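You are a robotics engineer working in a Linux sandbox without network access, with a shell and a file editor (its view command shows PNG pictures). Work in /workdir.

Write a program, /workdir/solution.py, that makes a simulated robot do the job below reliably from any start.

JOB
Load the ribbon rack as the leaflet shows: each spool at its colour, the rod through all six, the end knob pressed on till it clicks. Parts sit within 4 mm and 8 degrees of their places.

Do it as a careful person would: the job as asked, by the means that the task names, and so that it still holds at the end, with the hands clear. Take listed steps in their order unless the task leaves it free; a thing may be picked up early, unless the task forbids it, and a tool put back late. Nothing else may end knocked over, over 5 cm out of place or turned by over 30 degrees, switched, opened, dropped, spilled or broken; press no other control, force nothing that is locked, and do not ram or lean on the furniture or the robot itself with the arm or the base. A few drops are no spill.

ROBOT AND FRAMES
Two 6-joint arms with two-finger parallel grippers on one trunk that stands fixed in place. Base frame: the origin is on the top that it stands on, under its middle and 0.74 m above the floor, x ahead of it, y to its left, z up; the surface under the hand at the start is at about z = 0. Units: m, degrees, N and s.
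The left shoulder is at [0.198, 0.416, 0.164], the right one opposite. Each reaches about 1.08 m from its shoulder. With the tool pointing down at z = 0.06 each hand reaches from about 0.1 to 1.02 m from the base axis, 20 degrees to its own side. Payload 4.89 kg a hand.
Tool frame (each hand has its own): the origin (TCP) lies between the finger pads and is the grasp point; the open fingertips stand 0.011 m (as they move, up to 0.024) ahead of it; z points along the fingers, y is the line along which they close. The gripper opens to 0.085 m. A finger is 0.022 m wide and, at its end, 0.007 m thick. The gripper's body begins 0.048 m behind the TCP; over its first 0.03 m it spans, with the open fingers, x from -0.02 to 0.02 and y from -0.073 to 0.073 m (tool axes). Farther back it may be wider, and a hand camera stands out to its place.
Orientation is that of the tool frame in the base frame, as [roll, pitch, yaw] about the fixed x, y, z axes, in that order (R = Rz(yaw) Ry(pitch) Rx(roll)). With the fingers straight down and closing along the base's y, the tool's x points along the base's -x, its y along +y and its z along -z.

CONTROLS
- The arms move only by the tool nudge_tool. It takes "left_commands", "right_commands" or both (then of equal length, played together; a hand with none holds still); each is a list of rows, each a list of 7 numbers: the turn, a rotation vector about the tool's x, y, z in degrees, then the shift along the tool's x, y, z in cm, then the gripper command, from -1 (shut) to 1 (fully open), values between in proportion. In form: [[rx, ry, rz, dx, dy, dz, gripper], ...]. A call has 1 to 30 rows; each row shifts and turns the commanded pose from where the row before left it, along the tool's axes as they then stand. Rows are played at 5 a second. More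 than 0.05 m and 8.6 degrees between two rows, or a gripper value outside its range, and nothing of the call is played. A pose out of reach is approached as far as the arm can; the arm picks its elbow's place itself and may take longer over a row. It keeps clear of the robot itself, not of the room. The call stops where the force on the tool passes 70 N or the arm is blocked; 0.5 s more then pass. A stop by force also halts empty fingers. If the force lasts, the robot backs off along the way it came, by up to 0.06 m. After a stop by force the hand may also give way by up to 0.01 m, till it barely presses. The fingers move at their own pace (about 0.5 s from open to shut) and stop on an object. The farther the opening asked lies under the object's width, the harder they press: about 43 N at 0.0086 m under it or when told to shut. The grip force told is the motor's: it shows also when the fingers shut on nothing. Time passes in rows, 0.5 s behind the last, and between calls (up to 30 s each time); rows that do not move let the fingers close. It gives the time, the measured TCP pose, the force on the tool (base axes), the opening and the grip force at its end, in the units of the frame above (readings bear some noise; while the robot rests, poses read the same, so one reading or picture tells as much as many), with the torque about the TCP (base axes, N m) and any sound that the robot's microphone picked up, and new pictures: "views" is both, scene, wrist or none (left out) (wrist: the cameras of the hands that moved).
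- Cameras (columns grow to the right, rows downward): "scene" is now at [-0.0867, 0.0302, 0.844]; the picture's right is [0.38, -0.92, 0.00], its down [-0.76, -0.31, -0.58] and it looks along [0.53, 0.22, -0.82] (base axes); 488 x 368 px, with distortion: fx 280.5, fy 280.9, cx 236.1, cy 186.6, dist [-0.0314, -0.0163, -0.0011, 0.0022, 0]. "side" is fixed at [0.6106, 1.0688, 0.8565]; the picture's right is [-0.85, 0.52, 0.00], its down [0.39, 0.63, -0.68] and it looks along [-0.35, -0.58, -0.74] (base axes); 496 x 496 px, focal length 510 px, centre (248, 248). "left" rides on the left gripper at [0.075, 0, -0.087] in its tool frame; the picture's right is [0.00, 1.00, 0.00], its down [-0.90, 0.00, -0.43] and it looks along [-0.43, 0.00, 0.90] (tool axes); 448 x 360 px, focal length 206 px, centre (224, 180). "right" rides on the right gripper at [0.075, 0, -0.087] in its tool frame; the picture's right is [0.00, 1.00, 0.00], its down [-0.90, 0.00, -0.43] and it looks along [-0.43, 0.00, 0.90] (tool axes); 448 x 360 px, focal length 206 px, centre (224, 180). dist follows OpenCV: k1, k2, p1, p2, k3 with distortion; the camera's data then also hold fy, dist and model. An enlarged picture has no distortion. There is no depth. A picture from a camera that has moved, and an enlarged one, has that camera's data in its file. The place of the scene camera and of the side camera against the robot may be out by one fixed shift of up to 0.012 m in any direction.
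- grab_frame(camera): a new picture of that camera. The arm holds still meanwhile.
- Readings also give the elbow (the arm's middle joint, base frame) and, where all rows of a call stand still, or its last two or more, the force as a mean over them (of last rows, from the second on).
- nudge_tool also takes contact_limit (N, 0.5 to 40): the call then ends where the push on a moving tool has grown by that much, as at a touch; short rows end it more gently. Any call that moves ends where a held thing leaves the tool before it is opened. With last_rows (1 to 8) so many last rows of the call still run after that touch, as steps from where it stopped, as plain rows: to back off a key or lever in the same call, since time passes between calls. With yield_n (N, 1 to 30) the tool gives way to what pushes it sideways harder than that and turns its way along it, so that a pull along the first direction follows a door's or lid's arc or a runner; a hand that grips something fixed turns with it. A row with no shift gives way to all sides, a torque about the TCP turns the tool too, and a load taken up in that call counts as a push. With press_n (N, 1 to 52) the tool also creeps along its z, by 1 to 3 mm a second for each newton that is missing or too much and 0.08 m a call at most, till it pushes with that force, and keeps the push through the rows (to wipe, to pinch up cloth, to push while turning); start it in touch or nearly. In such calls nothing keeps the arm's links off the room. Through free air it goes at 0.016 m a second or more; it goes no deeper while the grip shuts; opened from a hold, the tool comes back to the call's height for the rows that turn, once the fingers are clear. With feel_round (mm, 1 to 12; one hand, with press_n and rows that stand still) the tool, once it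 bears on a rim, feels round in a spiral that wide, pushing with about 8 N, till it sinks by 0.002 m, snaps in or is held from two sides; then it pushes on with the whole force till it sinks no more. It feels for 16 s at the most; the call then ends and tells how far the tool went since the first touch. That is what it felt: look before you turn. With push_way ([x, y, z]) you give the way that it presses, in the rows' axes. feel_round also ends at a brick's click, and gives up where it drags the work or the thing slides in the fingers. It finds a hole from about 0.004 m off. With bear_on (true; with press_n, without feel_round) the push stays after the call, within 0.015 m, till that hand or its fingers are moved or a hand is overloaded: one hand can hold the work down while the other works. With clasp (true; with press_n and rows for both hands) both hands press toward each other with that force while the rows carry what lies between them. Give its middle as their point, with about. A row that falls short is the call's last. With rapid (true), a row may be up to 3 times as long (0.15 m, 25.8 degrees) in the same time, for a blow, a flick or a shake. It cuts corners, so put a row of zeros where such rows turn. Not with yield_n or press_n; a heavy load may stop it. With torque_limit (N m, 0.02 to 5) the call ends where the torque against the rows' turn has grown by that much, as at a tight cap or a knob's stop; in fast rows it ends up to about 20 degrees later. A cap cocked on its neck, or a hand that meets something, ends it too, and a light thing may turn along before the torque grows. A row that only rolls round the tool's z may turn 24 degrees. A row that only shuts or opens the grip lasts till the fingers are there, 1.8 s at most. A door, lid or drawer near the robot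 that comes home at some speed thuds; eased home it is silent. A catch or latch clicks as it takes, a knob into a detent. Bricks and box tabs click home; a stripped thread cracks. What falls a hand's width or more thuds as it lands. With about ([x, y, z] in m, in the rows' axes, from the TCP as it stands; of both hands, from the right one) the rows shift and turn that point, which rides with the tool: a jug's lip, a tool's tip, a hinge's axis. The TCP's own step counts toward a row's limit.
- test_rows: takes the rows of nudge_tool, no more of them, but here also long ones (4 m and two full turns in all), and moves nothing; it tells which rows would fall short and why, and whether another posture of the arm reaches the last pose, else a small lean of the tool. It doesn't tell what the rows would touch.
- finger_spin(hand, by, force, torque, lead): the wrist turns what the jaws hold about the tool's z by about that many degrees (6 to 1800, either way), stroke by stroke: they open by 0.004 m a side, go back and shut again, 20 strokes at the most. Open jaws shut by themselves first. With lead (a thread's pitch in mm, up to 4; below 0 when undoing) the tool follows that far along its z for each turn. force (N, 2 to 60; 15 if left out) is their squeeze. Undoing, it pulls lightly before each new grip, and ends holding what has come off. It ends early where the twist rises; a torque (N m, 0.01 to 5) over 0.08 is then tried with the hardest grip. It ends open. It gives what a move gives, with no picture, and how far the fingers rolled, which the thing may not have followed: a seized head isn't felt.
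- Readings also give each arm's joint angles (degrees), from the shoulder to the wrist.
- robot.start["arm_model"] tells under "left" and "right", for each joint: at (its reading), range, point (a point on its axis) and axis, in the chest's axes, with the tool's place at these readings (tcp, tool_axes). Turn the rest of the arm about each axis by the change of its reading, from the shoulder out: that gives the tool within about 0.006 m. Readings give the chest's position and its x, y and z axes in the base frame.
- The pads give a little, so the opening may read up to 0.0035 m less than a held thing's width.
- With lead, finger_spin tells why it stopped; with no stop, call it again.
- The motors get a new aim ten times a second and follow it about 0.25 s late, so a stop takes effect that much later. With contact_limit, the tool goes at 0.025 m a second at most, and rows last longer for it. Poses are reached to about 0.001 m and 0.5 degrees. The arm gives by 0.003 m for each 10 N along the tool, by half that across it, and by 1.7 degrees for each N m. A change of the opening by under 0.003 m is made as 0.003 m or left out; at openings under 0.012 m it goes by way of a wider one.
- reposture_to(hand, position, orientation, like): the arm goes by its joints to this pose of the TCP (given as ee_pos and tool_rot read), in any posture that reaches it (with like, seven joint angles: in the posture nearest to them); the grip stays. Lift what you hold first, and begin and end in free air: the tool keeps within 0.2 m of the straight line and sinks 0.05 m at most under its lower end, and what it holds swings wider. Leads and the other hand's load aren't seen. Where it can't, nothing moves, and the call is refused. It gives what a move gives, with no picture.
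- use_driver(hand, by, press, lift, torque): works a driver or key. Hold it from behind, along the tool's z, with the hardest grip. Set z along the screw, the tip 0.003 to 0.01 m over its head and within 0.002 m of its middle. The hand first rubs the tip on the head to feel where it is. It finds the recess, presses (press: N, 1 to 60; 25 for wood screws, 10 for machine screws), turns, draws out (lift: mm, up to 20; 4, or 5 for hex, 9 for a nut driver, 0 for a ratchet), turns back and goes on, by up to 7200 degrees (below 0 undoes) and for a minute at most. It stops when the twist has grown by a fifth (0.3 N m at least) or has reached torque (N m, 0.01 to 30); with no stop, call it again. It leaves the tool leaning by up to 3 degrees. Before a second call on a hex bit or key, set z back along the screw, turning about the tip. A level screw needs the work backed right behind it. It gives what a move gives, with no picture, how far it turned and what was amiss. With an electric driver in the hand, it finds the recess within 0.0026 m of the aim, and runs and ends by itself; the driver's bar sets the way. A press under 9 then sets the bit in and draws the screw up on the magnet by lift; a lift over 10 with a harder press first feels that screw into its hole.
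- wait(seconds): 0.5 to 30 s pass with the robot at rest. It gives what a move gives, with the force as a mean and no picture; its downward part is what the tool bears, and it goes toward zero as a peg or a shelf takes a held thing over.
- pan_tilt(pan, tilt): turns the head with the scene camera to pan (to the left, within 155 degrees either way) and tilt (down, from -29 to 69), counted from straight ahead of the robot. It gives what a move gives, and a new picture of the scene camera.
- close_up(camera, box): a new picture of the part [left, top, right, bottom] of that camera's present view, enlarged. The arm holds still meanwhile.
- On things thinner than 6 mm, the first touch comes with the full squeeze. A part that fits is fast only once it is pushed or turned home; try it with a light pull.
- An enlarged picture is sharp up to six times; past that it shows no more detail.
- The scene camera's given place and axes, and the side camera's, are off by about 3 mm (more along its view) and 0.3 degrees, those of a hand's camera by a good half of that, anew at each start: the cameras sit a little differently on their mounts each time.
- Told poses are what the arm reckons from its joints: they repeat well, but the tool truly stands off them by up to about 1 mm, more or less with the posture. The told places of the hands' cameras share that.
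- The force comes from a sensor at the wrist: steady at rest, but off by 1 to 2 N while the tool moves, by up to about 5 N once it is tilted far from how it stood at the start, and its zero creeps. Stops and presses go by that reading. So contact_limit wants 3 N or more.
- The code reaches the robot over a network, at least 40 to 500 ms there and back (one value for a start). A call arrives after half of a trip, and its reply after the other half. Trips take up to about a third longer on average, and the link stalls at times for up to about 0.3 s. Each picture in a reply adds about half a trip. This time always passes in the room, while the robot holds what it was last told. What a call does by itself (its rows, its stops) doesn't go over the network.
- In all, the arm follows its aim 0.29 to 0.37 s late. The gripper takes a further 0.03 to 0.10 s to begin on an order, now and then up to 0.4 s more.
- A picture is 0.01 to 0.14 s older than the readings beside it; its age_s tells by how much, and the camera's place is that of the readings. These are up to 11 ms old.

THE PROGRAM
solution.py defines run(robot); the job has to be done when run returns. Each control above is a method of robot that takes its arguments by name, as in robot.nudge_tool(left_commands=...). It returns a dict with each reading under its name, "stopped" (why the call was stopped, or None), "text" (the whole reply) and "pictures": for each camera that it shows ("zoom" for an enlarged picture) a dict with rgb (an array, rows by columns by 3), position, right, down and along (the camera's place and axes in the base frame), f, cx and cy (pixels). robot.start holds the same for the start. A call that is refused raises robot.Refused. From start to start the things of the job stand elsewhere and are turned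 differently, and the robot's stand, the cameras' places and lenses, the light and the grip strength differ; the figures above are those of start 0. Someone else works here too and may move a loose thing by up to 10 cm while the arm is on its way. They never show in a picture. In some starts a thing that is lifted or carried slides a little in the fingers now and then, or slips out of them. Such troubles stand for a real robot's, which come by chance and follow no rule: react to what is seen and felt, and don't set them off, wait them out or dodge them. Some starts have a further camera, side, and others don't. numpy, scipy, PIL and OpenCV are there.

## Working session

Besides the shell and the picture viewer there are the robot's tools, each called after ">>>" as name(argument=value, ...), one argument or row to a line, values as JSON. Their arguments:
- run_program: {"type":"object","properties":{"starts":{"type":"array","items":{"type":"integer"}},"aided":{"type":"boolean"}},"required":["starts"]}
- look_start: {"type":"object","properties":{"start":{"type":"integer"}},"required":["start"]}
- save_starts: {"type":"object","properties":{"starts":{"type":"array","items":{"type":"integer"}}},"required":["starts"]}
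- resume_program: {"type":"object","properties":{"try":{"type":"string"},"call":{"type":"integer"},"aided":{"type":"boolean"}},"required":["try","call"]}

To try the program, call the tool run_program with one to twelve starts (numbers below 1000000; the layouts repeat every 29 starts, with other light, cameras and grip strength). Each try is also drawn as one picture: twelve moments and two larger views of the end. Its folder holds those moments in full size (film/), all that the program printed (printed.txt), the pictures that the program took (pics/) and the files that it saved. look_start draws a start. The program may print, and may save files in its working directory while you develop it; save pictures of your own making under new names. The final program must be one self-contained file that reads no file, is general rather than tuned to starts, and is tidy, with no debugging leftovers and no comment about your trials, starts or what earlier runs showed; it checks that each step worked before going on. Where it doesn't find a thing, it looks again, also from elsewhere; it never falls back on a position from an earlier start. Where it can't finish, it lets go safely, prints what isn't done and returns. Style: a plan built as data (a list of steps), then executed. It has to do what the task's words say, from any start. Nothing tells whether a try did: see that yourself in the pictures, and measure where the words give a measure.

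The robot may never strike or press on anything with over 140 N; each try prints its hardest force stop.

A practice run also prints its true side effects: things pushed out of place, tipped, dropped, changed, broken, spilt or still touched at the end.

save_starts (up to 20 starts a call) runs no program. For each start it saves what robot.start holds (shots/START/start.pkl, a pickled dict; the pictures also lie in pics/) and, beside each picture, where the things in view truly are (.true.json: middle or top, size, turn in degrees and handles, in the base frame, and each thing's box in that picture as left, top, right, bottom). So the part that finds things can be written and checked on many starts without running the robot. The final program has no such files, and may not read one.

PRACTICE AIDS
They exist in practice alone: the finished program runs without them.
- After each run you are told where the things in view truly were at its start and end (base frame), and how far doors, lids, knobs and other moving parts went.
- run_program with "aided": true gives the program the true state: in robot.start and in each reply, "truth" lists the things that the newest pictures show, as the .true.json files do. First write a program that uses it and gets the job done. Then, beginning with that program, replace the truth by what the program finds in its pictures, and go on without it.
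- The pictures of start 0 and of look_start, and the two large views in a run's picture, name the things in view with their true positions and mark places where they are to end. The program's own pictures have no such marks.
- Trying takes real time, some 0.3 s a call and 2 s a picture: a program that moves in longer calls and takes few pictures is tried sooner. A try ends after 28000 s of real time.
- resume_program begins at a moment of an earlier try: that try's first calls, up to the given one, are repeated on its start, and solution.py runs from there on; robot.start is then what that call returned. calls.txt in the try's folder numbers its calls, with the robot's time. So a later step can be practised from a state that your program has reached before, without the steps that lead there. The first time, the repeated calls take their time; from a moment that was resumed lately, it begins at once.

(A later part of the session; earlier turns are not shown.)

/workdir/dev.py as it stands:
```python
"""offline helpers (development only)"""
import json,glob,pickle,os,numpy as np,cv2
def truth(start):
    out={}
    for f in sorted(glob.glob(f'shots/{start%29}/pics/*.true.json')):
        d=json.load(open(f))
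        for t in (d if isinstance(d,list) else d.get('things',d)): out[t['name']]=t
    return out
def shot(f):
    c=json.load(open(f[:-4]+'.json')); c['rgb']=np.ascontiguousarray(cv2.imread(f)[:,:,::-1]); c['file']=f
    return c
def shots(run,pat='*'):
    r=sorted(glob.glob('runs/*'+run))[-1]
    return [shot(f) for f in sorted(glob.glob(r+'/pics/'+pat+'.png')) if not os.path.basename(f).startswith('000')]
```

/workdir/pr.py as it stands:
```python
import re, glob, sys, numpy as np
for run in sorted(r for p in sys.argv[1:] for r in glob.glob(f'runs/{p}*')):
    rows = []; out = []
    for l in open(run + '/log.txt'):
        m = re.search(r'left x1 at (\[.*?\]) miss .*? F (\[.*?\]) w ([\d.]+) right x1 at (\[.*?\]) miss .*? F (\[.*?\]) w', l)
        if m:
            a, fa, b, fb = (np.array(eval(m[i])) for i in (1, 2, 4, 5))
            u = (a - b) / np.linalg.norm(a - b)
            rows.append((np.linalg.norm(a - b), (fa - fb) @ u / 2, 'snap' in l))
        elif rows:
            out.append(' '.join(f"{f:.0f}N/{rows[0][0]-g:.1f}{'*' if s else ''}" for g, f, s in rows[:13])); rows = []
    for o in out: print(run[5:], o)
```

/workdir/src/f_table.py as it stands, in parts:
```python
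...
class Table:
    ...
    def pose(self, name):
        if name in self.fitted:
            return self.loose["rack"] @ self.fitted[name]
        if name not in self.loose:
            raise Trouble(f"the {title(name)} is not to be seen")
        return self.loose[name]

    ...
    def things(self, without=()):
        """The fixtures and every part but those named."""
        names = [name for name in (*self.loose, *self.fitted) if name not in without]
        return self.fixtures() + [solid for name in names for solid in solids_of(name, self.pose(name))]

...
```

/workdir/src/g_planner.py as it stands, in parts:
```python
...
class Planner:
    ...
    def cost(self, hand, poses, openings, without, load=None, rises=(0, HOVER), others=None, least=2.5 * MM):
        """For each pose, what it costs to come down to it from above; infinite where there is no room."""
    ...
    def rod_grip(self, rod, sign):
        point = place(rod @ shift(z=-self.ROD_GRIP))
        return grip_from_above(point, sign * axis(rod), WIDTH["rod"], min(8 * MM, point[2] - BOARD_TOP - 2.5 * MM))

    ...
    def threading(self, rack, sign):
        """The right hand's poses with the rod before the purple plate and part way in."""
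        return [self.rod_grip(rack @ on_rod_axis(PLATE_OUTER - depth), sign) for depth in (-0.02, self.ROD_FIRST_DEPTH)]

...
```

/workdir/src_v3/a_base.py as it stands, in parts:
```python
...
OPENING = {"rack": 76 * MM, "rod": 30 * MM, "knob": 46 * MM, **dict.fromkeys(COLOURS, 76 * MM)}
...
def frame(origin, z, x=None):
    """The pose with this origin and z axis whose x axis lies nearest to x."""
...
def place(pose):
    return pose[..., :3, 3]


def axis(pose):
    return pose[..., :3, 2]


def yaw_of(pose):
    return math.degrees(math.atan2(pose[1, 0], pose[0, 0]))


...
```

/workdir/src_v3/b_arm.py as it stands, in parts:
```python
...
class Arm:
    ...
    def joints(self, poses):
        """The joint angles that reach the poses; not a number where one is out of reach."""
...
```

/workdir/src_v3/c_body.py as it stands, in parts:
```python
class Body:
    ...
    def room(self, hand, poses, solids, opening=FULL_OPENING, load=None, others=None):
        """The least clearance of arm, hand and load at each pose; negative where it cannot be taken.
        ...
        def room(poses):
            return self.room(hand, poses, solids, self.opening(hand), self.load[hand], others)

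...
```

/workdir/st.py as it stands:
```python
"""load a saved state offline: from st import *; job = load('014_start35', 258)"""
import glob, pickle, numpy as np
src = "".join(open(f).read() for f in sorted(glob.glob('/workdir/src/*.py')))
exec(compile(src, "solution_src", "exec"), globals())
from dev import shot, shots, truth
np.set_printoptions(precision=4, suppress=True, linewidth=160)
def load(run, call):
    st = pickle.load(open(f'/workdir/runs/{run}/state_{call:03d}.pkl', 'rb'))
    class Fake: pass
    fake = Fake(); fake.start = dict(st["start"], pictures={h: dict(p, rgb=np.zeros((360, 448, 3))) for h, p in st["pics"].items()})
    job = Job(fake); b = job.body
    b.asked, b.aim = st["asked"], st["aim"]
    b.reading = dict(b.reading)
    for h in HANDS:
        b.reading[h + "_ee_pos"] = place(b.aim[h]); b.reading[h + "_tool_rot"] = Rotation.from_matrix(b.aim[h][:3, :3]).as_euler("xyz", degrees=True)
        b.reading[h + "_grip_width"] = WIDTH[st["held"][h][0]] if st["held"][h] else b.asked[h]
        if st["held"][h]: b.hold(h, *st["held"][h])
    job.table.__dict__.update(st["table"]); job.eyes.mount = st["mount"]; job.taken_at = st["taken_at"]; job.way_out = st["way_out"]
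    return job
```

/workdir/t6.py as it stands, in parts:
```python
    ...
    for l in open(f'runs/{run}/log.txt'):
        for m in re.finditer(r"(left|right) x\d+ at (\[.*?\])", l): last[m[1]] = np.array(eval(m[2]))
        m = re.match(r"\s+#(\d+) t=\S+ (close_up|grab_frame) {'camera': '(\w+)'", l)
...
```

>>> run_program(
  starts=[104,89,105,106,107,108,109,110,111,112],
  aided=true,
)

```text
start 104: the program ran to its end; ended at 662 s after 317 calls; force stops 0; side effects: none; picture: runs/025_start104/film.png
truly, at the start (base frame, m): ribbon rack middle [0.393, 0.373, 0.04], turned 167.0 degrees; red ribbon spool middle [0.306, -0.032, 0.022], turned -141.0 degrees; orange ribbon spool middle [0.426, 0.581, 0.022], turned 22.0 degrees; yellow ribbon spool middle [0.213, 0.167, 0.022], turned -124.0 degrees; green ribbon spool middle [0.263, 0.638, 0.022], turned -93.0 degrees; blue ribbon spool middle [0.372, 0.7, 0.022], turned -29.0 degrees; purple ribbon spool middle [0.269, 0.546, 0.022], turned 52.0 degrees; spool rod middle [0.458, 0.138, 0.03], turned 180.0 degrees; rod end knob middle [0.449, 0.468, 0.02], turned -94.0 degrees; storage label middle [0.267, 0.825, 0.075], turned -90.0 degrees; rod rest middle [0.457, 0.14, 0.02], turned -90.0 degrees; label feeder middle [0.293, 0.825, 0.038], turned -90.0 degrees; washing soda box middle [0.317, 0.965, 0.018], turned 3.0 degrees; liner box middle [0.317, 1.05, 0.02], turned -2.0 degrees; carton leaflet middle [0.516, 1.14, 0.133], turned -90.0 degrees; ribbon rack leaflet middle [0.631, 0.34, 0.142], turned -90.0 degrees
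truly, at the end (base frame, m): ribbon rack middle [0.364, 0.389, 0.04], turned -90.0 degrees; red ribbon spool middle [0.37, 0.47, 0.051], turned -180.0 degrees; orange ribbon spool middle [0.37, 0.438, 0.051], turned 180.0 degrees; yellow ribbon spool middle [0.37, 0.406, 0.051], turned 0.0 degrees; green ribbon spool middle [0.37, 0.374, 0.051], turned -180.0 degrees; blue ribbon spool middle [0.37, 0.342, 0.051], turned 0.0 degrees; purple ribbon spool middle [0.37, 0.31, 0.051], turned 180.0 degrees; spool rod middle [0.37, 0.385, 0.053], turned 180.0 degrees; rod end knob middle [0.37, 0.507, 0.053], turned -180.0 degrees; ribbon rack leaflet middle [0.631, 0.34, 0.142], turned -90.0 degrees; grey work board middle [0.472, 0.34, 0.005], turned -90.0 degrees; polishing cloth middle [0.285, -0.185, 0.019], its own corners [[0.326, -0.287, 0.002], [0.292, -0.167, 0.001], [0.291, -0.086, 0.001], [0.172, -0.256, 0.001]], 35% lying open; rod rest middle [0.457, 0.14, 0.02], turned -90.0 degrees
The rack is loaded and the knob has clicked.

start 89: the program ran to its end; ended at 619 s after 319 calls; force stops 0; side effects: none; picture: runs/025_start89/film.png
truly, at the start (base frame, m): ribbon rack middle [0.375, 0.44, 0.04], turned -86.0 degrees; red ribbon spool middle [0.254, 0.014, 0.022], turned 169.0 degrees; orange ribbon spool middle [0.38, 0.615, 0.022], turned -75.0 degrees; yellow ribbon spool middle [0.215, 0.13, 0.022], turned -79.0 degrees; green ribbon spool middle [0.244, 0.711, 0.022], turned -90.0 degrees; blue ribbon spool middle [0.392, 0.701, 0.022], turned -105.0 degrees; purple ribbon spool middle [0.217, 0.599, 0.022], turned 103.0 degrees; spool rod middle [0.452, 0.154, 0.03], turned 180.0 degrees; rod end knob middle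 [0.464, 0.654, 0.02], turned 41.0 degrees; storage label middle [0.267, 0.825, 0.075], turned -90.0 degrees; label feeder middle [0.293, 0.825, 0.038], turned -90.0 degrees; washing soda box middle [0.317, 0.965, 0.018], turned 3.0 degrees; liner box middle [0.317, 1.05, 0.02], turned -2.0 degrees; rod rest middle [0.451, 0.156, 0.02], turned -90.0 degrees; carton leaflet middle [0.516, 1.14, 0.133], turned -90.0 degrees; polishing cloth middle [0.285, -0.185, 0.019], its own corners [[0.326, -0.287, 0.002], [0.292, -0.167, 0.001], [0.291, -0.086, 0.001], [0.172, -0.256, 0.001]], 35% lying open
truly, at the end (base frame, m): ribbon rack middle [0.375, 0.421, 0.04], turned -91.0 degrees; red ribbon spool middle [0.382, 0.502, 0.051], turned 179.0 degrees; orange ribbon spool middle [0.382, 0.47, 0.051], turned -1.0 degrees; yellow ribbon spool middle [0.381, 0.438, 0.051], turned -1.0 degrees; green ribbon spool middle [0.381, 0.406, 0.051], turned 179.0 degrees; blue ribbon spool middle [0.38, 0.373, 0.051], turned 179.0 degrees; purple ribbon spool middle [0.38, 0.341, 0.051], turned -1.0 degrees; spool rod middle [0.381, 0.417, 0.053], turned 179.0 degrees; rod end knob middle [0.382, 0.54, 0.053], turned 179.0 degrees; ribbon rack leaflet middle [0.627, 0.355, 0.142], turned -90.0 degrees; grey work board middle [0.468, 0.356, 0.005], turned -90.0 degrees; polishing cloth middle [0.285, -0.185, 0.019], its own corners [[0.326, -0.287, 0.002], [0.292, -0.167, 0.001], [0.291, -0.086, 0.001], [0.172, -0.256, 0.001]], 35% lying open; rod rest middle [0.452, 0.156, 0.02], turned -90.0 degrees
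The rack is loaded and the knob has clicked.

start 105: the program ran to its end; ended at 961 s after 463 calls; force stops 0; side effects: none; picture: runs/025_start105/film.png
truly, at the start (base frame, m): ribbon rack middle [0.276, 0.374, 0.04], turned 2.0 degrees; red ribbon spool middle [0.208, 0.017, 0.022], turned -111.0 degrees; orange ribbon spool middle [0.372, 0.472, 0.022], turned 85.0 degrees; yellow ribbon spool middle [0.21, 0.222, 0.022], turned -48.0 degrees; green ribbon spool middle [0.217, 0.653, 0.022], turned -87.0 degrees; blue ribbon spool middle [0.33, 0.68, 0.022], turned -51.0 degrees; purple ribbon spool middle [0.226, 0.471, 0.022], turned 104.0 degrees; spool rod middle [0.407, 0.139, 0.03], turned -177.0 degrees; rod end knob middle [0.383, 0.598, 0.02], turned 12.0 degrees; storage label middle [0.267, 0.825, 0.075], turned -90.0 degrees; label feeder middle [0.293, 0.825, 0.038], turned -90.0 degrees; washing soda box middle [0.317, 0.965, 0.018], turned 3.0 degrees; liner box middle [0.317, 1.05, 0.02], turned -2.0 degrees; rod rest middle [0.406, 0.141, 0.02], turned -87.0 degrees; ribbon rack leaflet middle [0.57, 0.349, 0.142], turned -87.0 degrees; carton leaflet middle [0.516, 1.14, 0.133], turned -90.0 degrees
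truly, at the end (base frame, m): ribbon rack middle [0.331, 0.312, 0.04], turned -99.0 degrees; red ribbon spool middle [0.35, 0.391, 0.051], turned -9.0 degrees; orange ribbon spool middle [0.345, 0.36, 0.051], turned 171.0 degrees; yellow ribbon spool middle [0.34, 0.328, 0.051], turned -9.0 degrees; green ribbon spool middle [0.335, 0.296, 0.051], turned 171.0 degrees; blue ribbon spool middle [0.33, 0.265, 0.051], turned 171.0 degrees; purple ribbon spool middle [0.324, 0.232, 0.051], turned 171.0 degrees; spool rod middle [0.336, 0.307, 0.053], turned 171.0 degrees; rod end knob middle [0.356, 0.428, 0.053], turned 171.0 degrees; ribbon rack leaflet middle [0.57, 0.349, 0.142], turned -87.0 degrees; grey work board middle [0.412, 0.342, 0.005], turned -87.0 degrees; rod rest middle [0.406, 0.141, 0.02], turned -87.0 degrees; polishing cloth middle [0.285, -0.185, 0.019], its own corners [[0.326, -0.287, 0.002], [0.292, -0.167, 0.001], [0.291, -0.086, 0.001], [0.172, -0.256, 0.001]], 35% lying open
Could not put the red spool at its dot: the left hand touched something on its way in.
Could not put the yellow spool at its dot: the left hand was stopped on its way: stopped in row 2 (left hand): the held thing left the tool; the commanded pose is now the measured one.
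Could not put the yellow spool at its dot: the yellow spool has slipped out of the fingers.
Could not put the green spool at its dot: something lies where the green spool was to stand.
Could not let go: the green spool has slipped out of the fingers.
The rack is loaded and the knob has clicked.

start 106: the program ran to its end; ended at 638 s after 304 calls; force stops 0; side effects: none; picture: runs/025_start106/film.png
truly, at the start (base frame, m): ribbon rack middle [0.352, 0.34, 0.04], turned -104.0 degrees; red ribbon spool middle [0.337, -0.033, 0.022], turned 85.0 degrees; orange ribbon spool middle [0.384, 0.53, 0.022], turned 68.0 degrees; yellow ribbon spool middle [0.199, 0.105, 0.019], turned -128.0 degrees; green ribbon spool middle [0.196, 0.655, 0.019], turned -68.0 degrees; blue ribbon spool middle [0.363, 0.61, 0.022], turned 6.0 degrees; purple ribbon spool middle [0.292, 0.56, 0.022], turned -90.0 degrees; spool rod middle [0.458, 0.138, 0.03], turned -180.0 degrees; rod end knob middle [0.446, 0.519, 0.02], turned 178.0 degrees; grey work board middle [0.472, 0.34, 0.005], turned -90.0 degrees; ribbon rack leaflet middle [0.631, 0.34, 0.142], turned -90.0 degrees; rod rest middle [0.457, 0.14, 0.02], turned -90.0 degrees; storage label middle [0.267, 0.825, 0.075], turned -90.0 degrees; polishing cloth middle [0.285, -0.185, 0.019], its own corners [[0.327, -0.287, 0.002], [0.292, -0.167, 0.001], [0.291, -0.086, 0.001], [0.172, -0.256, 0.001]], 35% lying open; label feeder middle [0.293, 0.825, 0.038], turned -90.0 degrees
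truly, at the end (base frame, m): ribbon rack middle [0.353, 0.343, 0.04], turned -104.0 degrees; red ribbon spool middle [0.378, 0.42, 0.051], turned -14.0 degrees; orange ribbon spool middle [0.371, 0.389, 0.051], turned 166.0 degrees; yellow ribbon spool middle [0.363, 0.358, 0.051], turned -14.0 degrees; green ribbon spool middle [0.355, 0.325, 0.051], turned 166.0 degrees; blue ribbon spool middle [0.347, 0.294, 0.051], turned 166.0 degrees; purple ribbon spool middle [0.339, 0.263, 0.051], turned 166.0 degrees; spool rod middle [0.358, 0.337, 0.053], turned 166.0 degrees; rod end knob middle [0.387, 0.456, 0.053], turned -14.0 degrees; ribbon rack leaflet middle [0.631, 0.34, 0.142], turned -90.0 degrees; grey work board middle [0.472, 0.34, 0.005], turned -90.0 degrees; polishing cloth middle [0.285, -0.185, 0.019], its own corners [[0.327, -0.287, 0.002], [0.292, -0.167, 0.001], [0.291, -0.086, 0.001], [0.172, -0.256, 0.001]], 35% lying open; rod rest middle [0.457, 0.14, 0.02], turned -90.0 degrees
The rack is loaded and the knob has clicked.

start 107: the program ran to its end; ended at 696 s after 375 calls; force stops 0; side effects: none; picture: runs/025_start107/film.png
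truly, at the start (base frame, m): ribbon rack middle [0.333, 0.407, 0.04], turned -113.0 degrees; red ribbon spool middle [0.237, -0.021, 0.022], turned -55.0 degrees; orange ribbon spool middle [0.376, 0.579, 0.022], turned -90.0 degrees; yellow ribbon spool middle [0.259, 0.193, 0.022], turned 40.0 degrees; green ribbon spool middle [0.238, 0.666, 0.022], turned -150.0 degrees; blue ribbon spool middle [0.427, 0.733, 0.022], turned 134.0 degrees; purple ribbon spool middle [0.286, 0.579, 0.022], turned -90.0 degrees; spool rod middle [0.45, 0.156, 0.03], turned 180.0 degrees; rod end knob middle [0.475, 0.55, 0.02], turned -61.0 degrees; storage label middle [0.267, 0.825, 0.075], turned -90.0 degrees; rod rest middle [0.449, 0.158, 0.02], turned -90.0 degrees; label feeder middle [0.293, 0.825, 0.038], turned -90.0 degrees; washing soda box middle [0.317, 0.965, 0.018], turned 3.0 degrees; polishing cloth middle [0.285, -0.185, 0.019], its own corners [[0.326, -0.287, 0.002], [0.292, -0.167, 0.001], [0.291, -0.086, 0.001], [0.172, -0.256, 0.001]], 35% lying open; liner box middle [0.317, 1.05, 0.02], turned -2.0 degrees; ribbon rack leaflet middle [0.624, 0.357, 0.142], turned -90.0 degrees
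truly, at the end (base frame, m): ribbon rack middle [0.402, 0.398, 0.04], turned -103.0 degrees; red ribbon spool middle [0.426, 0.475, 0.051], turned 167.0 degrees; orange ribbon spool middle [0.419, 0.444, 0.051], turned -13.0 degrees; yellow ribbon spool middle [0.411, 0.411, 0.051], turned 167.0 degrees; green ribbon spool middle [0.405, 0.382, 0.051], turned -13.0 degrees; blue ribbon spool middle [0.398, 0.351, 0.051], turned 167.0 degrees; purple ribbon spool middle [0.39, 0.318, 0.051], turned 167.0 degrees; spool rod middle [0.407, 0.392, 0.053], turned 167.0 degrees; rod end knob middle [0.434, 0.512, 0.053], turned 167.0 degrees; ribbon rack leaflet middle [0.624, 0.357, 0.142], turned -90.0 degrees; grey work board middle [0.465, 0.358, 0.005], turned -90.0 degrees; polishing cloth middle [0.285, -0.185, 0.019], its own corners [[0.326, -0.287, 0.002], [0.292, -0.167, 0.001], [0.291, -0.086, 0.001], [0.172, -0.256, 0.001]], 35% lying open; rod rest middle [0.449, 0.158, 0.02], turned -90.0 degrees
Could not put the red spool at its dot: something lies where the red spool was to stand.
Could not let go: the red spool has slipped out of the fingers.
Could not start the rod in the purple end: no hand has room to take the rod.
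The rack is loaded and the knob has clicked.

start 108: the program ran to its end; ended at 639 s after 319 calls; force stops 0; side effects: none; picture: runs/025_start108/film.png
truly, at the start (base frame, m): ribbon rack middle [0.31, 0.338, 0.04], turned -89.0 degrees; red ribbon spool middle [0.208, -0.014, 0.022], turned -155.0 degrees; orange ribbon spool middle [0.361, 0.505, 0.022], turned -63.0 degrees; yellow ribbon spool middle [0.287, 0.112, 0.022], turned -115.0 degrees; green ribbon spool middle [0.228, 0.682, 0.022], turned -164.0 degrees; blue ribbon spool middle [0.34, 0.638, 0.022], turned -89.0 degrees; purple ribbon spool middle [0.208, 0.471, 0.022], turned -116.0 degrees; spool rod middle [0.426, 0.117, 0.03], turned -179.0 degrees; rod end knob middle [0.421, 0.588, 0.02], turned -71.0 degrees; storage label middle [0.267, 0.825, 0.075], turned -90.0 degrees; label feeder middle [0.293, 0.825, 0.038], turned -90.0 degrees; rod rest middle [0.425, 0.12, 0.02], turned -89.0 degrees; washing soda box middle [0.317, 0.965, 0.018], turned 3.0 degrees; liner box middle [0.317, 1.05, 0.02], turned -2.0 degrees; polishing cloth middle [0.285, -0.185, 0.019], its own corners [[0.326, -0.287, 0.002], [0.292, -0.167, 0.001], [0.291, -0.086, 0.001], [0.172, -0.256, 0.001]], 35% lying open; ribbon rack leaflet middle [0.595, 0.323, 0.142], turned -89.0 degrees
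truly, at the end (base frame, m): ribbon rack middle [0.344, 0.305, 0.04], turned -101.0 degrees; red ribbon spool middle [0.365, 0.383, 0.051], turned -11.0 degrees; orange ribbon spool middle [0.359, 0.35, 0.051], turned -11.0 degrees; yellow ribbon spool middle [0.353, 0.32, 0.051], turned -11.0 degrees; green ribbon spool middle [0.346, 0.287, 0.051], turned 169.0 degrees; blue ribbon spool middle [0.34, 0.255, 0.051], turned 169.0 degrees; purple ribbon spool middle [0.335, 0.226, 0.051], turned 169.0 degrees; spool rod middle [0.349, 0.299, 0.053], turned 169.0 degrees; rod end knob middle [0.372, 0.42, 0.053], turned 169.0 degrees; ribbon rack leaflet middle [0.595, 0.323, 0.142], turned -89.0 degrees; grey work board middle [0.436, 0.32, 0.005], turned -89.0 degrees; polishing cloth middle [0.285, -0.185, 0.019], its own corners [[0.326, -0.287, 0.002], [0.292, -0.167, 0.001], [0.291, -0.086, 0.001], [0.172, -0.256, 0.001]], 35% lying open; rod rest middle [0.425, 0.12, 0.02], turned -89.0 degrees
The rack is loaded and the knob has clicked.

start 109: the program ran to its end; ended at 589 s after 317 calls; force stops 0; side effects: none; picture: runs/025_start109/film.png
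truly, at the start (base frame, m): ribbon rack middle [0.348, 0.396, 0.04], turned -85.0 degrees; red ribbon spool middle [0.292, -0.005, 0.022], turned -33.0 degrees; orange ribbon spool middle [0.382, 0.56, 0.022], turned -90.0 degrees; yellow ribbon spool middle [0.322, 0.168, 0.022], turned 166.0 degrees; green ribbon spool middle [0.203, 0.669, 0.02], turned 104.0 degrees; blue ribbon spool middle [0.402, 0.74, 0.02], turned -72.0 degrees; purple ribbon spool middle [0.249, 0.578, 0.022], turned 66.0 degrees; spool rod middle [0.458, 0.138, 0.03], turned 180.0 degrees; rod end knob middle [0.489, 0.518, 0.02], turned -23.0 degrees; rod rest middle [0.457, 0.14, 0.02], turned -90.0 degrees; ribbon rack leaflet middle [0.631, 0.34, 0.142], turned -90.0 degrees; grey work board middle [0.472, 0.34, 0.005], turned -90.0 degrees; polishing cloth middle [0.285, -0.185, 0.019], its own corners [[0.326, -0.287, 0.002], [0.292, -0.167, 0.001], [0.291, -0.086, 0.001], [0.172, -0.256, 0.001]], 35% lying open
truly, at the end (base frame, m): ribbon rack middle [0.397, 0.385, 0.04], turned -91.0 degrees; red ribbon spool middle [0.404, 0.465, 0.051], turned -1.0 degrees; orange ribbon spool middle [0.404, 0.433, 0.051], turned 179.0 degrees; yellow ribbon spool middle [0.403, 0.401, 0.051], turned -1.0 degrees; green ribbon spool middle [0.403, 0.369, 0.051], turned 179.0 degrees; blue ribbon spool middle [0.402, 0.337, 0.051], turned -1.0 degrees; purple ribbon spool middle [0.402, 0.306, 0.051], turned -1.0 degrees; spool rod middle [0.403, 0.38, 0.053], turned 179.0 degrees; rod end knob middle [0.405, 0.503, 0.053], turned 179.0 degrees; ribbon rack leaflet middle [0.631, 0.34, 0.142], turned -90.0 degrees; grey work board middle [0.472, 0.34, 0.005], turned -90.0 degrees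; polishing cloth middle [0.285, -0.185, 0.019], its own corners [[0.326, -0.287, 0.002], [0.292, -0.167, 0.001], [0.291, -0.086, 0.001], [0.172, -0.256, 0.001]], 35% lying open; rod rest middle [0.458, 0.14, 0.02], turned -90.0 degrees
The rack is loaded and the knob has clicked.

start 110: the program ran to its end; ended at 655 s after 301 calls; force stops 0; side effects: none; picture: runs/025_start110/film.png
truly, at the start (base frame, m): ribbon rack middle [0.331, 0.36, 0.04], turned -92.0 degrees; red ribbon spool middle [0.212, 0.058, 0.022], turned 167.0 degrees; orange ribbon spool middle [0.354, 0.534, 0.022], turned -92.0 degrees; yellow ribbon spool middle [0.238, 0.197, 0.022], turned -106.0 degrees; green ribbon spool middle [0.252, 0.647, 0.022], turned -65.0 degrees; blue ribbon spool middle [0.377, 0.659, 0.022], turned -92.0 degrees; purple ribbon spool middle [0.266, 0.544, 0.022], turned 134.0 degrees; spool rod middle [0.436, 0.134, 0.03], turned 178.0 degrees; rod end knob middle [0.418, 0.443, 0.02], turned -144.0 degrees; storage label middle [0.267, 0.825, 0.075], turned -90.0 degrees; label feeder middle [0.293, 0.825, 0.038], turned -90.0 degrees; washing soda box middle [0.317, 0.965, 0.018], turned 3.0 degrees; rod rest middle [0.435, 0.137, 0.02], turned -92.0 degrees; liner box middle [0.317, 1.05, 0.02], turned -2.0 degrees; polishing cloth middle [0.285, -0.185, 0.019], its own corners [[0.326, -0.287, 0.002], [0.292, -0.167, 0.001], [0.291, -0.086, 0.001], [0.172, -0.256, 0.001]], 35% lying open; ribbon rack leaflet middle [0.615, 0.331, 0.142], turned -92.0 degrees
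truly, at the end (base frame, m): ribbon rack middle [0.332, 0.363, 0.04], turned -92.0 degrees; red ribbon spool middle [0.341, 0.444, 0.051], turned -2.0 degrees; orange ribbon spool middle [0.34, 0.412, 0.051], turned -2.0 degrees; yellow ribbon spool middle [0.339, 0.38, 0.051], turned -2.0 degrees; green ribbon spool middle [0.338, 0.349, 0.051], turned 178.0 degrees; blue ribbon spool middle [0.336, 0.317, 0.051], turned 178.0 degrees; purple ribbon spool middle [0.335, 0.285, 0.051], turned -2.0 degrees; spool rod middle [0.338, 0.359, 0.053], turned 178.0 degrees; rod end knob middle [0.343, 0.482, 0.053], turned -2.0 degrees; ribbon rack leaflet middle [0.615, 0.331, 0.142], turned -92.0 degrees; grey work board middle [0.457, 0.336, 0.005], turned -92.0 degrees; polishing cloth middle [0.285, -0.185, 0.019], its own corners [[0.326, -0.287, 0.002], [0.292, -0.167, 0.001], [0.291, -0.086, 0.001], [0.172, -0.256, 0.001]], 35% lying open; rod rest middle [0.437, 0.136, 0.02], turned -92.0 degrees
The rack is loaded and the knob has clicked.

start 111: the program ran to its end; ended at 636 s after 361 calls; force stops 0; side effects: none; picture: runs/025_start111/film.png
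truly, at the start (base frame, m): ribbon rack middle [0.334, 0.07, 0.04], turned -91.0 degrees; red ribbon spool middle [0.225, -0.2, 0.022], turned -147.0 degrees; orange ribbon spool middle [0.373, 0.284, 0.022], turned 51.0 degrees; yellow ribbon spool middle [0.197, -0.102, 0.022], turned -5.0 degrees; green ribbon spool middle [0.214, 0.351, 0.022], turned -27.0 degrees; blue ribbon spool middle [0.377, 0.369, 0.022], turned -91.0 degrees; purple ribbon spool middle [0.184, 0.217, 0.018], turned -79.0 degrees; spool rod middle [0.441, -0.155, 0.03], turned 179.0 degrees; rod end knob middle [0.416, 0.177, 0.02], turned 36.0 degrees; ribbon rack leaflet middle [0.619, 0.043, 0.142], turned -91.0 degrees; grey work board middle [0.46, 0.047, 0.005], turned -91.0 degrees; rod rest middle [0.44, -0.153, 0.02], turned -91.0 degrees; storage label middle [0.267, 0.525, 0.075], turned -90.0 degrees; label feeder middle [0.293, 0.525, 0.038], turned -90.0 degrees; carton leaflet middle [0.516, 0.84, 0.133], turned -90.0 degrees; washing soda box middle [0.317, 0.665, 0.018], turned 3.0 degrees
truly, at the end (base frame, m): ribbon rack middle [0.334, 0.073, 0.04], turned -91.0 degrees; red ribbon spool middle [0.342, 0.154, 0.051], turned -1.0 degrees; orange ribbon spool middle [0.341, 0.122, 0.051], turned 179.0 degrees; yellow ribbon spool middle [0.341, 0.09, 0.051], turned -1.0 degrees; green ribbon spool middle [0.34, 0.058, 0.051], turned 179.0 degrees; blue ribbon spool middle [0.339, 0.026, 0.051], turned 179.0 degrees; purple ribbon spool middle [0.338, -0.007, 0.051], turned -1.0 degrees; spool rod middle [0.34, 0.069, 0.053], turned 179.0 degrees; rod end knob middle [0.343, 0.191, 0.053], turned 179.0 degrees; ribbon rack leaflet middle [0.619, 0.043, 0.142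], turned -91.0 degrees; rod rest middle [0.441, -0.153, 0.02], turned -91.0 degrees; grey work board middle [0.46, 0.047, 0.005], turned -91.0 degrees
Could not put the yellow spool at its dot: the yellow spool has slipped out of the fingers.
Could not put the blue spool at its dot: the blue spool has slipped out of the fingers.
The rack is loaded and the knob has clicked.

start 112: the program ran to its end; ended at 613 s after 318 calls; force stops 0; side effects: none; picture: runs/025_start112/film.png
truly, at the start (base frame, m): ribbon rack middle [0.362, -0.173, 0.04], turned -170.0 degrees; red ribbon spool middle [0.221, -0.577, 0.022], turned -118.0 degrees; orange ribbon spool middle [0.349, -0.051, 0.022], turned 16.0 degrees; yellow ribbon spool middle [0.202, -0.481, 0.022], turned -44.0 degrees; green ribbon spool middle [0.311, 0.073, 0.022], turned 119.0 degrees; blue ribbon spool middle [0.419, 0.137, 0.02], turned -47.0 degrees; purple ribbon spool middle [0.196, 0.035, 0.019], turned 163.0 degrees; spool rod middle [0.447, -0.467, 0.03], turned 179.0 degrees; rod end knob middle [0.445, 0.017, 0.02], turned -110.0 degrees; polishing cloth middle [0.285, -0.785, 0.019], its own corners [[0.327, -0.887, 0.002], [0.292, -0.767, 0.001], [0.291, -0.686, 0.001], [0.172, -0.856, 0.001]], 35% lying open; storage label middle [0.267, 0.225, 0.075], turned -90.0 degrees; label feeder middle [0.293, 0.225, 0.038], turned -90.0 degrees; polishing kit leaflet middle [0.496, -1.12, 0.133], turned -90.0 degrees; detailing brush middle [0.335, -1.105, 0.009], turned 175.0 degrees; washing soda box middle [0.317, 0.365, 0.018], turned 3.0 degrees; carton leaflet middle [0.515, 0.54, 0.133], turned -90.0 degrees
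truly, at the end (base frame, m): ribbon rack middle [0.325, -0.261, 0.04], turned -79.0 degrees; red ribbon spool middle [0.316, -0.18, 0.051], turned 11.0 degrees; orange ribbon spool middle [0.322, -0.212, 0.051], turned 11.0 degrees; yellow ribbon spool middle [0.328, -0.243, 0.051], turned 11.0 degrees; green ribbon spool middle [0.334, -0.275, 0.051], turned 11.0 degrees; blue ribbon spool middle [0.339, -0.306, 0.051], turned 11.0 degrees; purple ribbon spool middle [0.345, -0.338, 0.051], turned 10.0 degrees; spool rod middle [0.332, -0.264, 0.053], turned -169.0 degrees; rod end knob middle [0.309, -0.144, 0.053], turned -169.0 degrees; carton leaflet middle [0.515, 0.54, 0.133], turned -90.0 degrees; grey work board middle [0.465, -0.265, 0.005], turned -91.0 degrees; ribbon rack leaflet middle [0.623, -0.267, 0.142], turned -91.0 degrees; liner box middle [0.317, 0.45, 0.02], turned -2.0 degrees
The rack is loaded and the knob has clicked.
```

```bash
cd /workdir && for d in runs/025_*; do python3 - $d <<'E'
import sys, re, numpy as np
L = open(sys.argv[1] + '/log.txt').read(); L = L[L.index("== put the red"):]
e = np.array([eval(m) for m in re.findall(r"locate (?:red|orange|yellow|green|blue|purple|knob):.*ERR (\[.*?\])", L)])
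print(sys.argv[1], np.round(np.median(e, 0), 1), np.round(np.percentile(np.abs(e), 80, 0), 1), len(e))
E
done; grep -n -B9 -A3 "TROUBLE" runs/025_start107/log.txt | cut -c1-190 | head -60
```

```text
runs/025_start104 [0.6 0.2 0. ] [0.7 0.4 0.4] 14
runs/025_start105 [-0.4 -0.2  0. ] [0.7 1.  0.3] 42
runs/025_start106 [0.  0.2 0. ] [0.3 0.4 0.5] 14
runs/025_start107 [0.8 0.2 0. ] [1.3 1.1 0.5] 22
runs/025_start108 [0.4 0.1 0. ] [0.8 0.5 1.1] 14
runs/025_start109 [0.2 0.  0. ] [0.5 0.5 0.5] 14
runs/025_start110 [ 0.6 -0.4  0. ] [0.9 0.7 1.7] 14
runs/025_start111 [0.2 0.  0. ] [0.8 0.7 0.8] 24
runs/025_start112 [ 0.3 -0.4  0. ] [0.6 0.6 0.9] 14
runs/025_start89 [ 0.2 -0.2  0. ] [0.3 0.5 0.7] 14
83-  #54 t=None close_up {'camera': 'left', 'box': [157, 203, 289, 309]}   
84-    locate red: [237.4, -20.2, 22.6] z[-0.004, -0.008, -1.0] yaw -0.0 ERR [0.4, 0.8, 0.6] true yaw -55.0 tilt 0
85-  #55 t=107.5  {'cl': 5.0} left x6 at [241.4, -11.5, 93.1] miss [0.8, -0.9, -0.4] 0.21deg F [3.1, 1.2, -0.4] w 76.7  
86-  #56 t=110.8  {'cl': 5.0} left x12 at [241.6, -11.2, 33.3] miss [1.0, -0.6, -0.2] 0.28deg F [2.5, 0.6, -0.2] w 76.7  
87-  #57 t=111.8  {'cl': 5.0} left x1 at [240.6, -10.2, 33.5] miss [0.8, -0.1, -0.1] 0.28deg F [2.2, 1.0, -0.4] w 76.7  
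88-  #58 t=113.7   left x1 at [240.7, -10.2, 33.7] miss [0.9, -0.1, 0.1] 0.28deg F [2.6, 0.6, -0.1] w 55.9  
89-  #59 t=115.0   left x2 at [240.7, -10.3, 69.0] miss [0.9, -0.2, 0.4] 0.21deg F [2.6, 1.1, -0.8] w 55.9  
90-  #60 t=119.7   left x16 at [286.0, 51.6, 76.8] miss [-0.0, -0.6, 4.8] 0.46deg F [-3.3, -0.8, 13.7] w 42.9  
91-  #61 t=120.9  {'cl': 4.0} left x5 at [286.0, 51.5, 79.3] miss [-0.0, -0.7, 24.3] 0.42deg F [-3.2, -2.1, 7.9] w 39.7 STOP touch 
92:!! TROUBLE something lies where the red spool was to stand
93-== let go (call 61, cpu 7)
94-  #62 t=122.6 wait {'seconds': 1.0}   
95-  #63 t=124.0  {'cl': 15.0} left x14 at [287.0, 52.3, 96.8] miss [1.0, 0.7, -49.9] 0.40deg F [-1.2, -0.1, 2.3] w 0.0 STOP stopped in row 5 (left hand): the held thing left the tool; the c
96:!! TROUBLE the red spool has slipped out of the fingers
97-== let go (call 63, cpu 7)
98-  #64 t=125.8 wait {'seconds': 1.0}   
99-  #65 t=129.6  {'cl': 15.0} left x15 at [287.5, 53.1, 166.4] miss [0.5, 0.8, -0.4] 0.10deg F [-0.5, -0.4, 2.0] w 0.0  
--
343-    fit [417.3, 440.0, 50.6] z[-0.219, -0.976, 0.02] yaw -102.7 moved [-0.3, 0.8, 0.0] found [0.75]
344-    fit [410.5, 408.8, 50.6] z[-0.22, -0.975, 0.012] yaw -102.7 moved [-0.1, 1.0, -0.0] found [0.86]
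345-    fit [405.5, 375.7, 50.7] z[-0.22, -0.975, 0.008] yaw -102.7 moved [2.0, -0.6, 0.1] found [0.83]
346-    fit [397.8, 341.6, 50.7] z[-0.238, -0.967, 0.091] yaw -103.2 moved [1.4, -3.3, 0.1] found [0.69]
347-    fit [389.6, 313.3, 50.5] z[-0.218, -0.976, 0.007] yaw -102.6 moved [0.2, -0.2, -0.1] found [0.5]
348-== start the rod in the purple end (call 253, cpu 16)
349-  #254 t=492.1   right x13 at [422.7, 165.1, 178.2] miss [-0.6, 0.7, 0.1] 0.24deg F [-1.3, -1.1, 0.6] w 85.3  
350-  #255 t=None close_up {'camera': 'right', 'box': [106, 15, 357, 217]}   
351-    locate rod: [450.3, 279.9, 29.8] z[0.003, 1.0, 0.0] yaw 89.9 ERR [-0.0, -0.6, -0.2] true yaw 180.0 tilt 90
352:!! TROUBLE no hand has room to take the rod
353-== let go (call 255, cpu 16)
354-  #256 t=494.2 wait {'seconds': 1.0}   
355-  #257 t=495.3  {'cl': 15.0} left x1 at [419.2, 384.9, 227.4] miss [0.0, 0.0, 0.0] 0.07deg F [-0.8, -0.2, -0.3] w 68.3  
```

```bash
cd /workdir && grep -n -B7 -A0 "TROUBLE the left hand touched\|TROUBLE something" runs/025_start105/log.txt | cut -c1-190 | head -40; python3 pr.py 025 | cut -c1-200
```

```text
106-  #75 t=166.8   left x12 at [350.9, 387.3, 132.2] miss [0.9, 0.4, -0.3] 0.26deg F [0.1, -0.5, 0.3] w 55.2  
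107-  #76 t=None close_up {'camera': 'left', 'box': [58, 38, 380, 297]}   
108-    fit [351.3, 386.6, 124.7] z[0.166, 0.986, -0.004] yaw -8.5 moved [0.4, -0.5, 0.3] found [0.83, 1.0, 1.0]
109-    fit [336.5, 307.2, 9.0] z[0.0, 0.0, 1.0] yaw -99.4 moved [-0.3, -0.3, 0.0] found [1.0, 1.0, 1.0, 0.84]
110-  #77 t=168.9  {'cl': 5.0} left x3 at [349.1, 385.1, 118.5] miss [0.1, -0.7, 0.4] 0.32deg F [0.4, 0.0, 0.6] w 55.2  
111-  #78 t=172.0  {'cl': 4.0} left x8 at [349.2, 385.4, 79.6] miss [0.2, -0.4, 0.5] 0.32deg F [0.0, -0.2, 0.7] w 51.1  
112-  #79 t=173.3  {'cl': 5.0} left x1 at [349.5, 386.3, 79.7] miss [0.5, -0.9, 1.0] 0.25deg F [-0.2, 0.3, 1.1] w 51.1 STOP touch 
113:!! TROUBLE the left hand touched something on its way in
--
380-  #249 t=520.6  {'cl': 5.0} left x5 at [223.6, 652.7, 98.5] miss [-0.3, 0.4, 0.5] 0.26deg F [-2.8, -1.6, 1.6] w 76.1  
381-  #250 t=524.0  {'cl': 5.0} left x12 at [224.1, 652.9, 38.6] miss [0.2, 0.6, 0.6] 0.26deg F [-3.9, -2.0, 0.9] w 76.1  
382-  #251 t=525.1  {'cl': 5.0} left x1 at [224.0, 652.8, 38.0] miss [0.3, 0.9, 0.4] 0.26deg F [-3.1, -1.3, 1.5] w 76.1  
383-  #252 t=527.4   left x1 at [224.2, 652.8, 38.2] miss [0.5, 0.9, 0.6] 0.17deg F [-3.3, -1.5, 1.1] w 55.9  
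384-  #253 t=528.7   left x2 at [223.9, 652.7, 73.1] miss [0.2, 0.8, 0.5] 0.09deg F [-3.5, -1.5, 0.6] w 55.9  
385-  #254 t=535.6   left x26 at [251.2, 71.7, 72.6] miss [2.2, 1.1, 4.3] 0.37deg F [-4.3, 1.2, 19.4] w 46.3  
386-  #255 t=536.8  {'cl': 4.0} left x5 at [251.1, 71.6, 74.2] miss [2.1, 1.0, 22.9] 0.41deg F [-1.8, -1.8, 8.0] w 44.9 STOP touch 
387:!! TROUBLE something lies where the green spool was to stand
025_start104 5N/0.0 8N/0.1 11N/0.2 13N/1.3*
025_start105 5N/0.0 7N/0.3 10N/0.5 13N/0.4 17N/0.5 18N/1.7*
025_start106 6N/0.0 8N/0.1 10N/1.0* 2N/0.9
025_start107 6N/0.0 7N/0.0 11N/0.1 14N/0.2 17N/0.3 20N/0.6 22N/1.3 24N/2.0 22N/5.8 24N/5.9 28N/6.0 29N/6.0
025_start107 5N/0.0 7N/0.1 10N/0.5 11N/0.4 14N/0.6 18N/0.8 19N/1.5*
025_start108 5N/0.0 7N/0.4 8N/1.2* 3N/1.4
025_start109 5N/0.0 8N/0.2 9N/0.1 13N/0.3 15N/1.4*
025_start110 5N/0.0 8N/0.2 11N/0.2 12N/0.4 16N/1.3 17N/3.1*
025_start111 9N/0.0 12N/0.2 16N/-0.0 18N/0.1 22N/0.3 24N/1.3 25N/2.4*
025_start112 4N/0.0 7N/0.2 11N/0.5 15N/0.6 18N/0.8 20N/2.0*
025_start89 6N/0.0 8N/0.2 12N/0.4 15N/0.5 18N/0.6 18N/1.4*
```

```bash
cd /workdir && grep -n "locate rack\|== stand\|== start the rod\|locate rod" runs/025_start107/log.txt | cut -c1-170; cat > t8.py <<'E'
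from st import *
import os
print(sorted(os.listdir('runs/025_start107'))[-30:])
for call in (253,):
    job = load('025_start107', call); P, T, B = job.planner, job.table, job.body
    T.loose["rod"] = frame((0.4503, 0.2799, 0.0298), (0.003, 1, 0), T.loose["rod"][:3, 0])
    rod, rack = T.pose("rod"), T.pose("rack")
    for n, p in T.loose.items(): print(n, np.round(place(p), 3), np.round(axis(p), 2), round(yaw_of(p)))
    for sign in (1, -1):
        poses = [P.rod_grip(rod, sign), *P.threading(rack, sign)]
        print(sign, P.cost("right", poses, [OPENING["rod"]], ["rod"]))
        for p in poses:
            print("   ", np.round(place(p), 3), np.round(B.arms["right"].joints(p)), [round(float(B.room("right", p, [s], OPENING["rod"])[0]), 4) for s in T.things(["rod"])])
E
python3 t8.py | cut -c1-260
```

```text
12:    locate rack: [338.3, 407.7, 9.0] z[0.0, 0.0, 1.0] yaw -113.4 ERR [0.3, 2.9, 0.0] true yaw -113.0 tilt 0
16:    locate rack: [340.3, 406.1, 9.0] z[0.0, 0.0, 1.0] yaw -113.4 ERR [2.2, 1.3, -0.0] true yaw -113.0 tilt 0
30:    locate rack: [336.8, 406.1, 9.0] z[0.0, 0.0, 1.0] yaw -113.1 ERR [-1.3, 1.2, 0.0] true yaw -113.0 tilt 0
55:    locate rod: [450.9, 279.2, 29.9] z[0.009, 1.0, 0.0] yaw 89.5 ERR [-0.2, -1.3, -0.1] true yaw 180.0 tilt 90
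63:== stand the rack where both ends can be reached (call 37, cpu 2)
67:    locate rack: [338.6, 405.2, 9.0] z[0.0, 0.0, 1.0] yaw -113.4 ERR [0.6, 0.4, 0.0] true yaw -113.0 tilt 0
80:    locate rack: [407.3, 391.7, 9.0] z[0.0, 0.0, 1.0] yaw -102.7 ERR [1.0, -0.1, -0.0] true yaw -103.0 tilt 0
111:    locate rack: [406.9, 392.3, 9.0] z[0.0, 0.0, 1.0] yaw -102.6 ERR [0.5, 0.5, -0.0] true yaw -103.0 tilt 0
128:    locate rod: [451.1, 279.5, 29.9] z[0.011, 1.0, 0.0] yaw 89.4 ERR [-0.2, -1.0, -0.1] true yaw 180.0 tilt 90
136:== stand the rack where both ends can be reached (call 79, cpu 8)
348:== start the rod in the purple end (call 253, cpu 16)
351:    locate rod: [450.3, 279.9, 29.8] z[0.003, 1.0, 0.0] yaw 89.9 ERR [-0.0, -0.6, -0.2] true yaw 180.0 tilt 90
367:    locate rack: [407.0, 392.9, 9.0] z[0.0, 0.0, 1.0] yaw -102.5 ERR [0.7, 1.0, 0.0] true yaw -103.0 tilt 0
384:    locate rod: [451.0, 279.3, 29.9] z[0.011, 1.0, 0.0] yaw 89.3 ERR [-0.5, -1.2, -0.1] true yaw 180.0 tilt 90
386:== stand the rack where both ends can be reached (call 271, cpu 17)
403:== start the rod in the purple end (call 273, cpu 17)
406:    locate rod: [450.0, 280.4, 29.9] z[0.002, 1.0, 0.0] yaw 89.9 ERR [-0.2, -0.1, -0.1] true yaw 180.0 tilt 90
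['state_000.pkl', 'state_005.pkl', 'state_009.pkl', 'state_019.pkl', 'state_030.pkl', 'state_037.pkl', 'state_052.pkl', 'state_061.pkl', 'state_063.pkl', 'state_066.pkl', 'state_069.pkl', 'state_073.pkl', 'state_079.pkl', 'state_100.pkl', 'state_132.pkl', 'sta
rod [0.45 0.28 0.03] [0. 1. 0.] 0
knob [0.476 0.551 0.02 ] [ 0. -0. -1.] 0
rest [0.45  0.155 0.009] [0. 0. 1.] -1
rack [0.407 0.392 0.009] [0. 0. 1.] -103
1 [   inf 0.3333 0.315 ]
    [0.45  0.104 0.046] [ 42.  32.  95. 127.  90. 132.] [0.04, 0.04, 0.04, 0.04, 0.04, 0.0024, 0.04, 0.04, 0.04, 0.0082, 0.04, 0.0086, 0.04, 0.04, 0.04, 0.04, 0.04, 0.04, 0.04, 0.04, 0.04, 0.04]
    [0.341 0.096 0.07 ] [ 48.  23. 106. 128.  90. 151.] [0.04, 0.04, 0.04, 0.04, 0.04, 0.0191, 0.04, 0.04, 0.04, 0.04, 0.04, 0.04, 0.04, 0.04, 0.04, 0.04, 0.04, 0.04, 0.04, 0.04, 0.04, 0.04]
    [0.37  0.228 0.07 ] [ 54.  38.  81. 119.  90. 156.] [0.04, 0.04, 0.04, 0.04, 0.04, 0.04, 0.04, 0.04, 0.04, 0.04, 0.04, 0.04, 0.04, 0.04, 0.04, 0.04, 0.04, 0.04, 0.04, 0.04, 0.04, 0.04]
-1 [   inf 0.2412 0.1349]
    [0.45  0.104 0.046] [ 42.  32.  95. 127.  90. -48.] [0.04, 0.04, 0.04, 0.04, 0.04, 0.0024, 0.04, 0.04, 0.04, 0.0082, 0.04, 0.0086, 0.04, 0.04, 0.04, 0.04, 0.04, 0.04, 0.04, 0.04, 0.04, 0.04]
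    [0.341 0.096 0.07 ] [ 48.  23. 106. 128.  90. -29.] [0.04, 0.04, 0.04, 0.04, 0.04, 0.0191, 0.04, 0.04, 0.04, 0.04, 0.04, 0.04, 0.04, 0.04, 0.04, 0.04, 0.04, 0.04, 0.04, 0.04, 0.04, 0.04]
    [0.37  0.228 0.07 ] [ 54.  38.  81. 119.  90. -24.] [0.04, 0.04, 0.04, 0.04, 0.04, 0.04, 0.04, 0.04, 0.04, 0.04, 0.04, 0.04, 0.04, 0.04, 0.04, 0.04, 0.04, 0.04, 0.04, 0.04, 0.04, 0.04]
```

```bash
cd /workdir && cat runs/01[3-9]*/printed.txt runs/02*/printed.txt | grep "^Could not" | sed -E 's/(red|orange|yellow|green|blue|purple) spool/C spool/g; s/(left|right)/H/g; s/[0-9]+/N/g' | cut -c1-150 | sort | uniq -c | sort -rn; grep -l "slipped\|left the tool" runs/01[3-9]*/log.txt runs/02*/log.txt | wc -l; ls -d runs/01[3-6]* runs/023* runs/025* | wc -l; grep -A12 "== press the knob" runs/025_start107/log.txt | head -0; grep -n "heard" runs/025_start107/log.txt | cut -c1-250
```

```text
     47 Could not find the parts: the C spool is not to be seen.
      7 Could not put the C spool at its dot: the C spool has slipped out of the fingers.
      4 Could not set the knob on the rod at the red end: no hand has room to stand the knob on its rim.
      4 Could not put the C spool at its dot: the H hand was stopped on its way: stopped in row N (H hand): the held thing H the tool; the commanded pose is n
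      4 Could not put the C spool at its dot: no hand has room to stand the C spool on its rim.
      3 Could not put the C spool at its dot: the H hand touched something on its way in.
      3 Could not let go: the C spool has slipped out of the fingers.
      2 Could not put the C spool at its dot: the H fingers shut to N mm, not to N mm.
      2 Could not put the C spool at its dot: something lies where the C spool was to stand.
      2 Could not press the knob on at the red end: the H hand was stopped on its way: stopped in row N (H hand): the arm was blocked; the commanded pose is n
      2 Could not press the knob on at the red end: the H hand touched something on its way in.
      2 Could not check the knob: the H hand fell short of its aim.
      2 Could not check the H camera: the views of the rack do not agree.
      1 Could not start the rod in the purple end: the H hand finds no free way.
      1 Could not start the rod in the purple end: no hand has room to take the rod.
      1 Could not put the C spool at its dot: the H hand fell short of its aim.
      1 Could not push the rod through: the rack is not where it was.
      1 Could not press the knob till it clicks: the knob is not to be seen on the rod.
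      1 Could not press the knob on at the red end: the knob does not lie in the fingers as it was taken.
      1 Could not press the knob on at the red end: the knob does not click.
      1 Could not press the knob on at the red end: the H hand fell short of its aim.
      1 Could not find the parts: the H hand fell short of its aim.
6
58
528:  #364 t=677.4   left x1 at [441.9, 544.5, 68.1] miss [1.2, 6.6, 1.5] 0.83deg F [5.7, 18.6, -0.6] w 0.0 right x1 at [378.2, 260.4, 65.9] miss [-0.9, -6.1, 1.4] 0.54deg F [-5.7, -18.3, 3.4] w 0.0  ['heard: snap']
```

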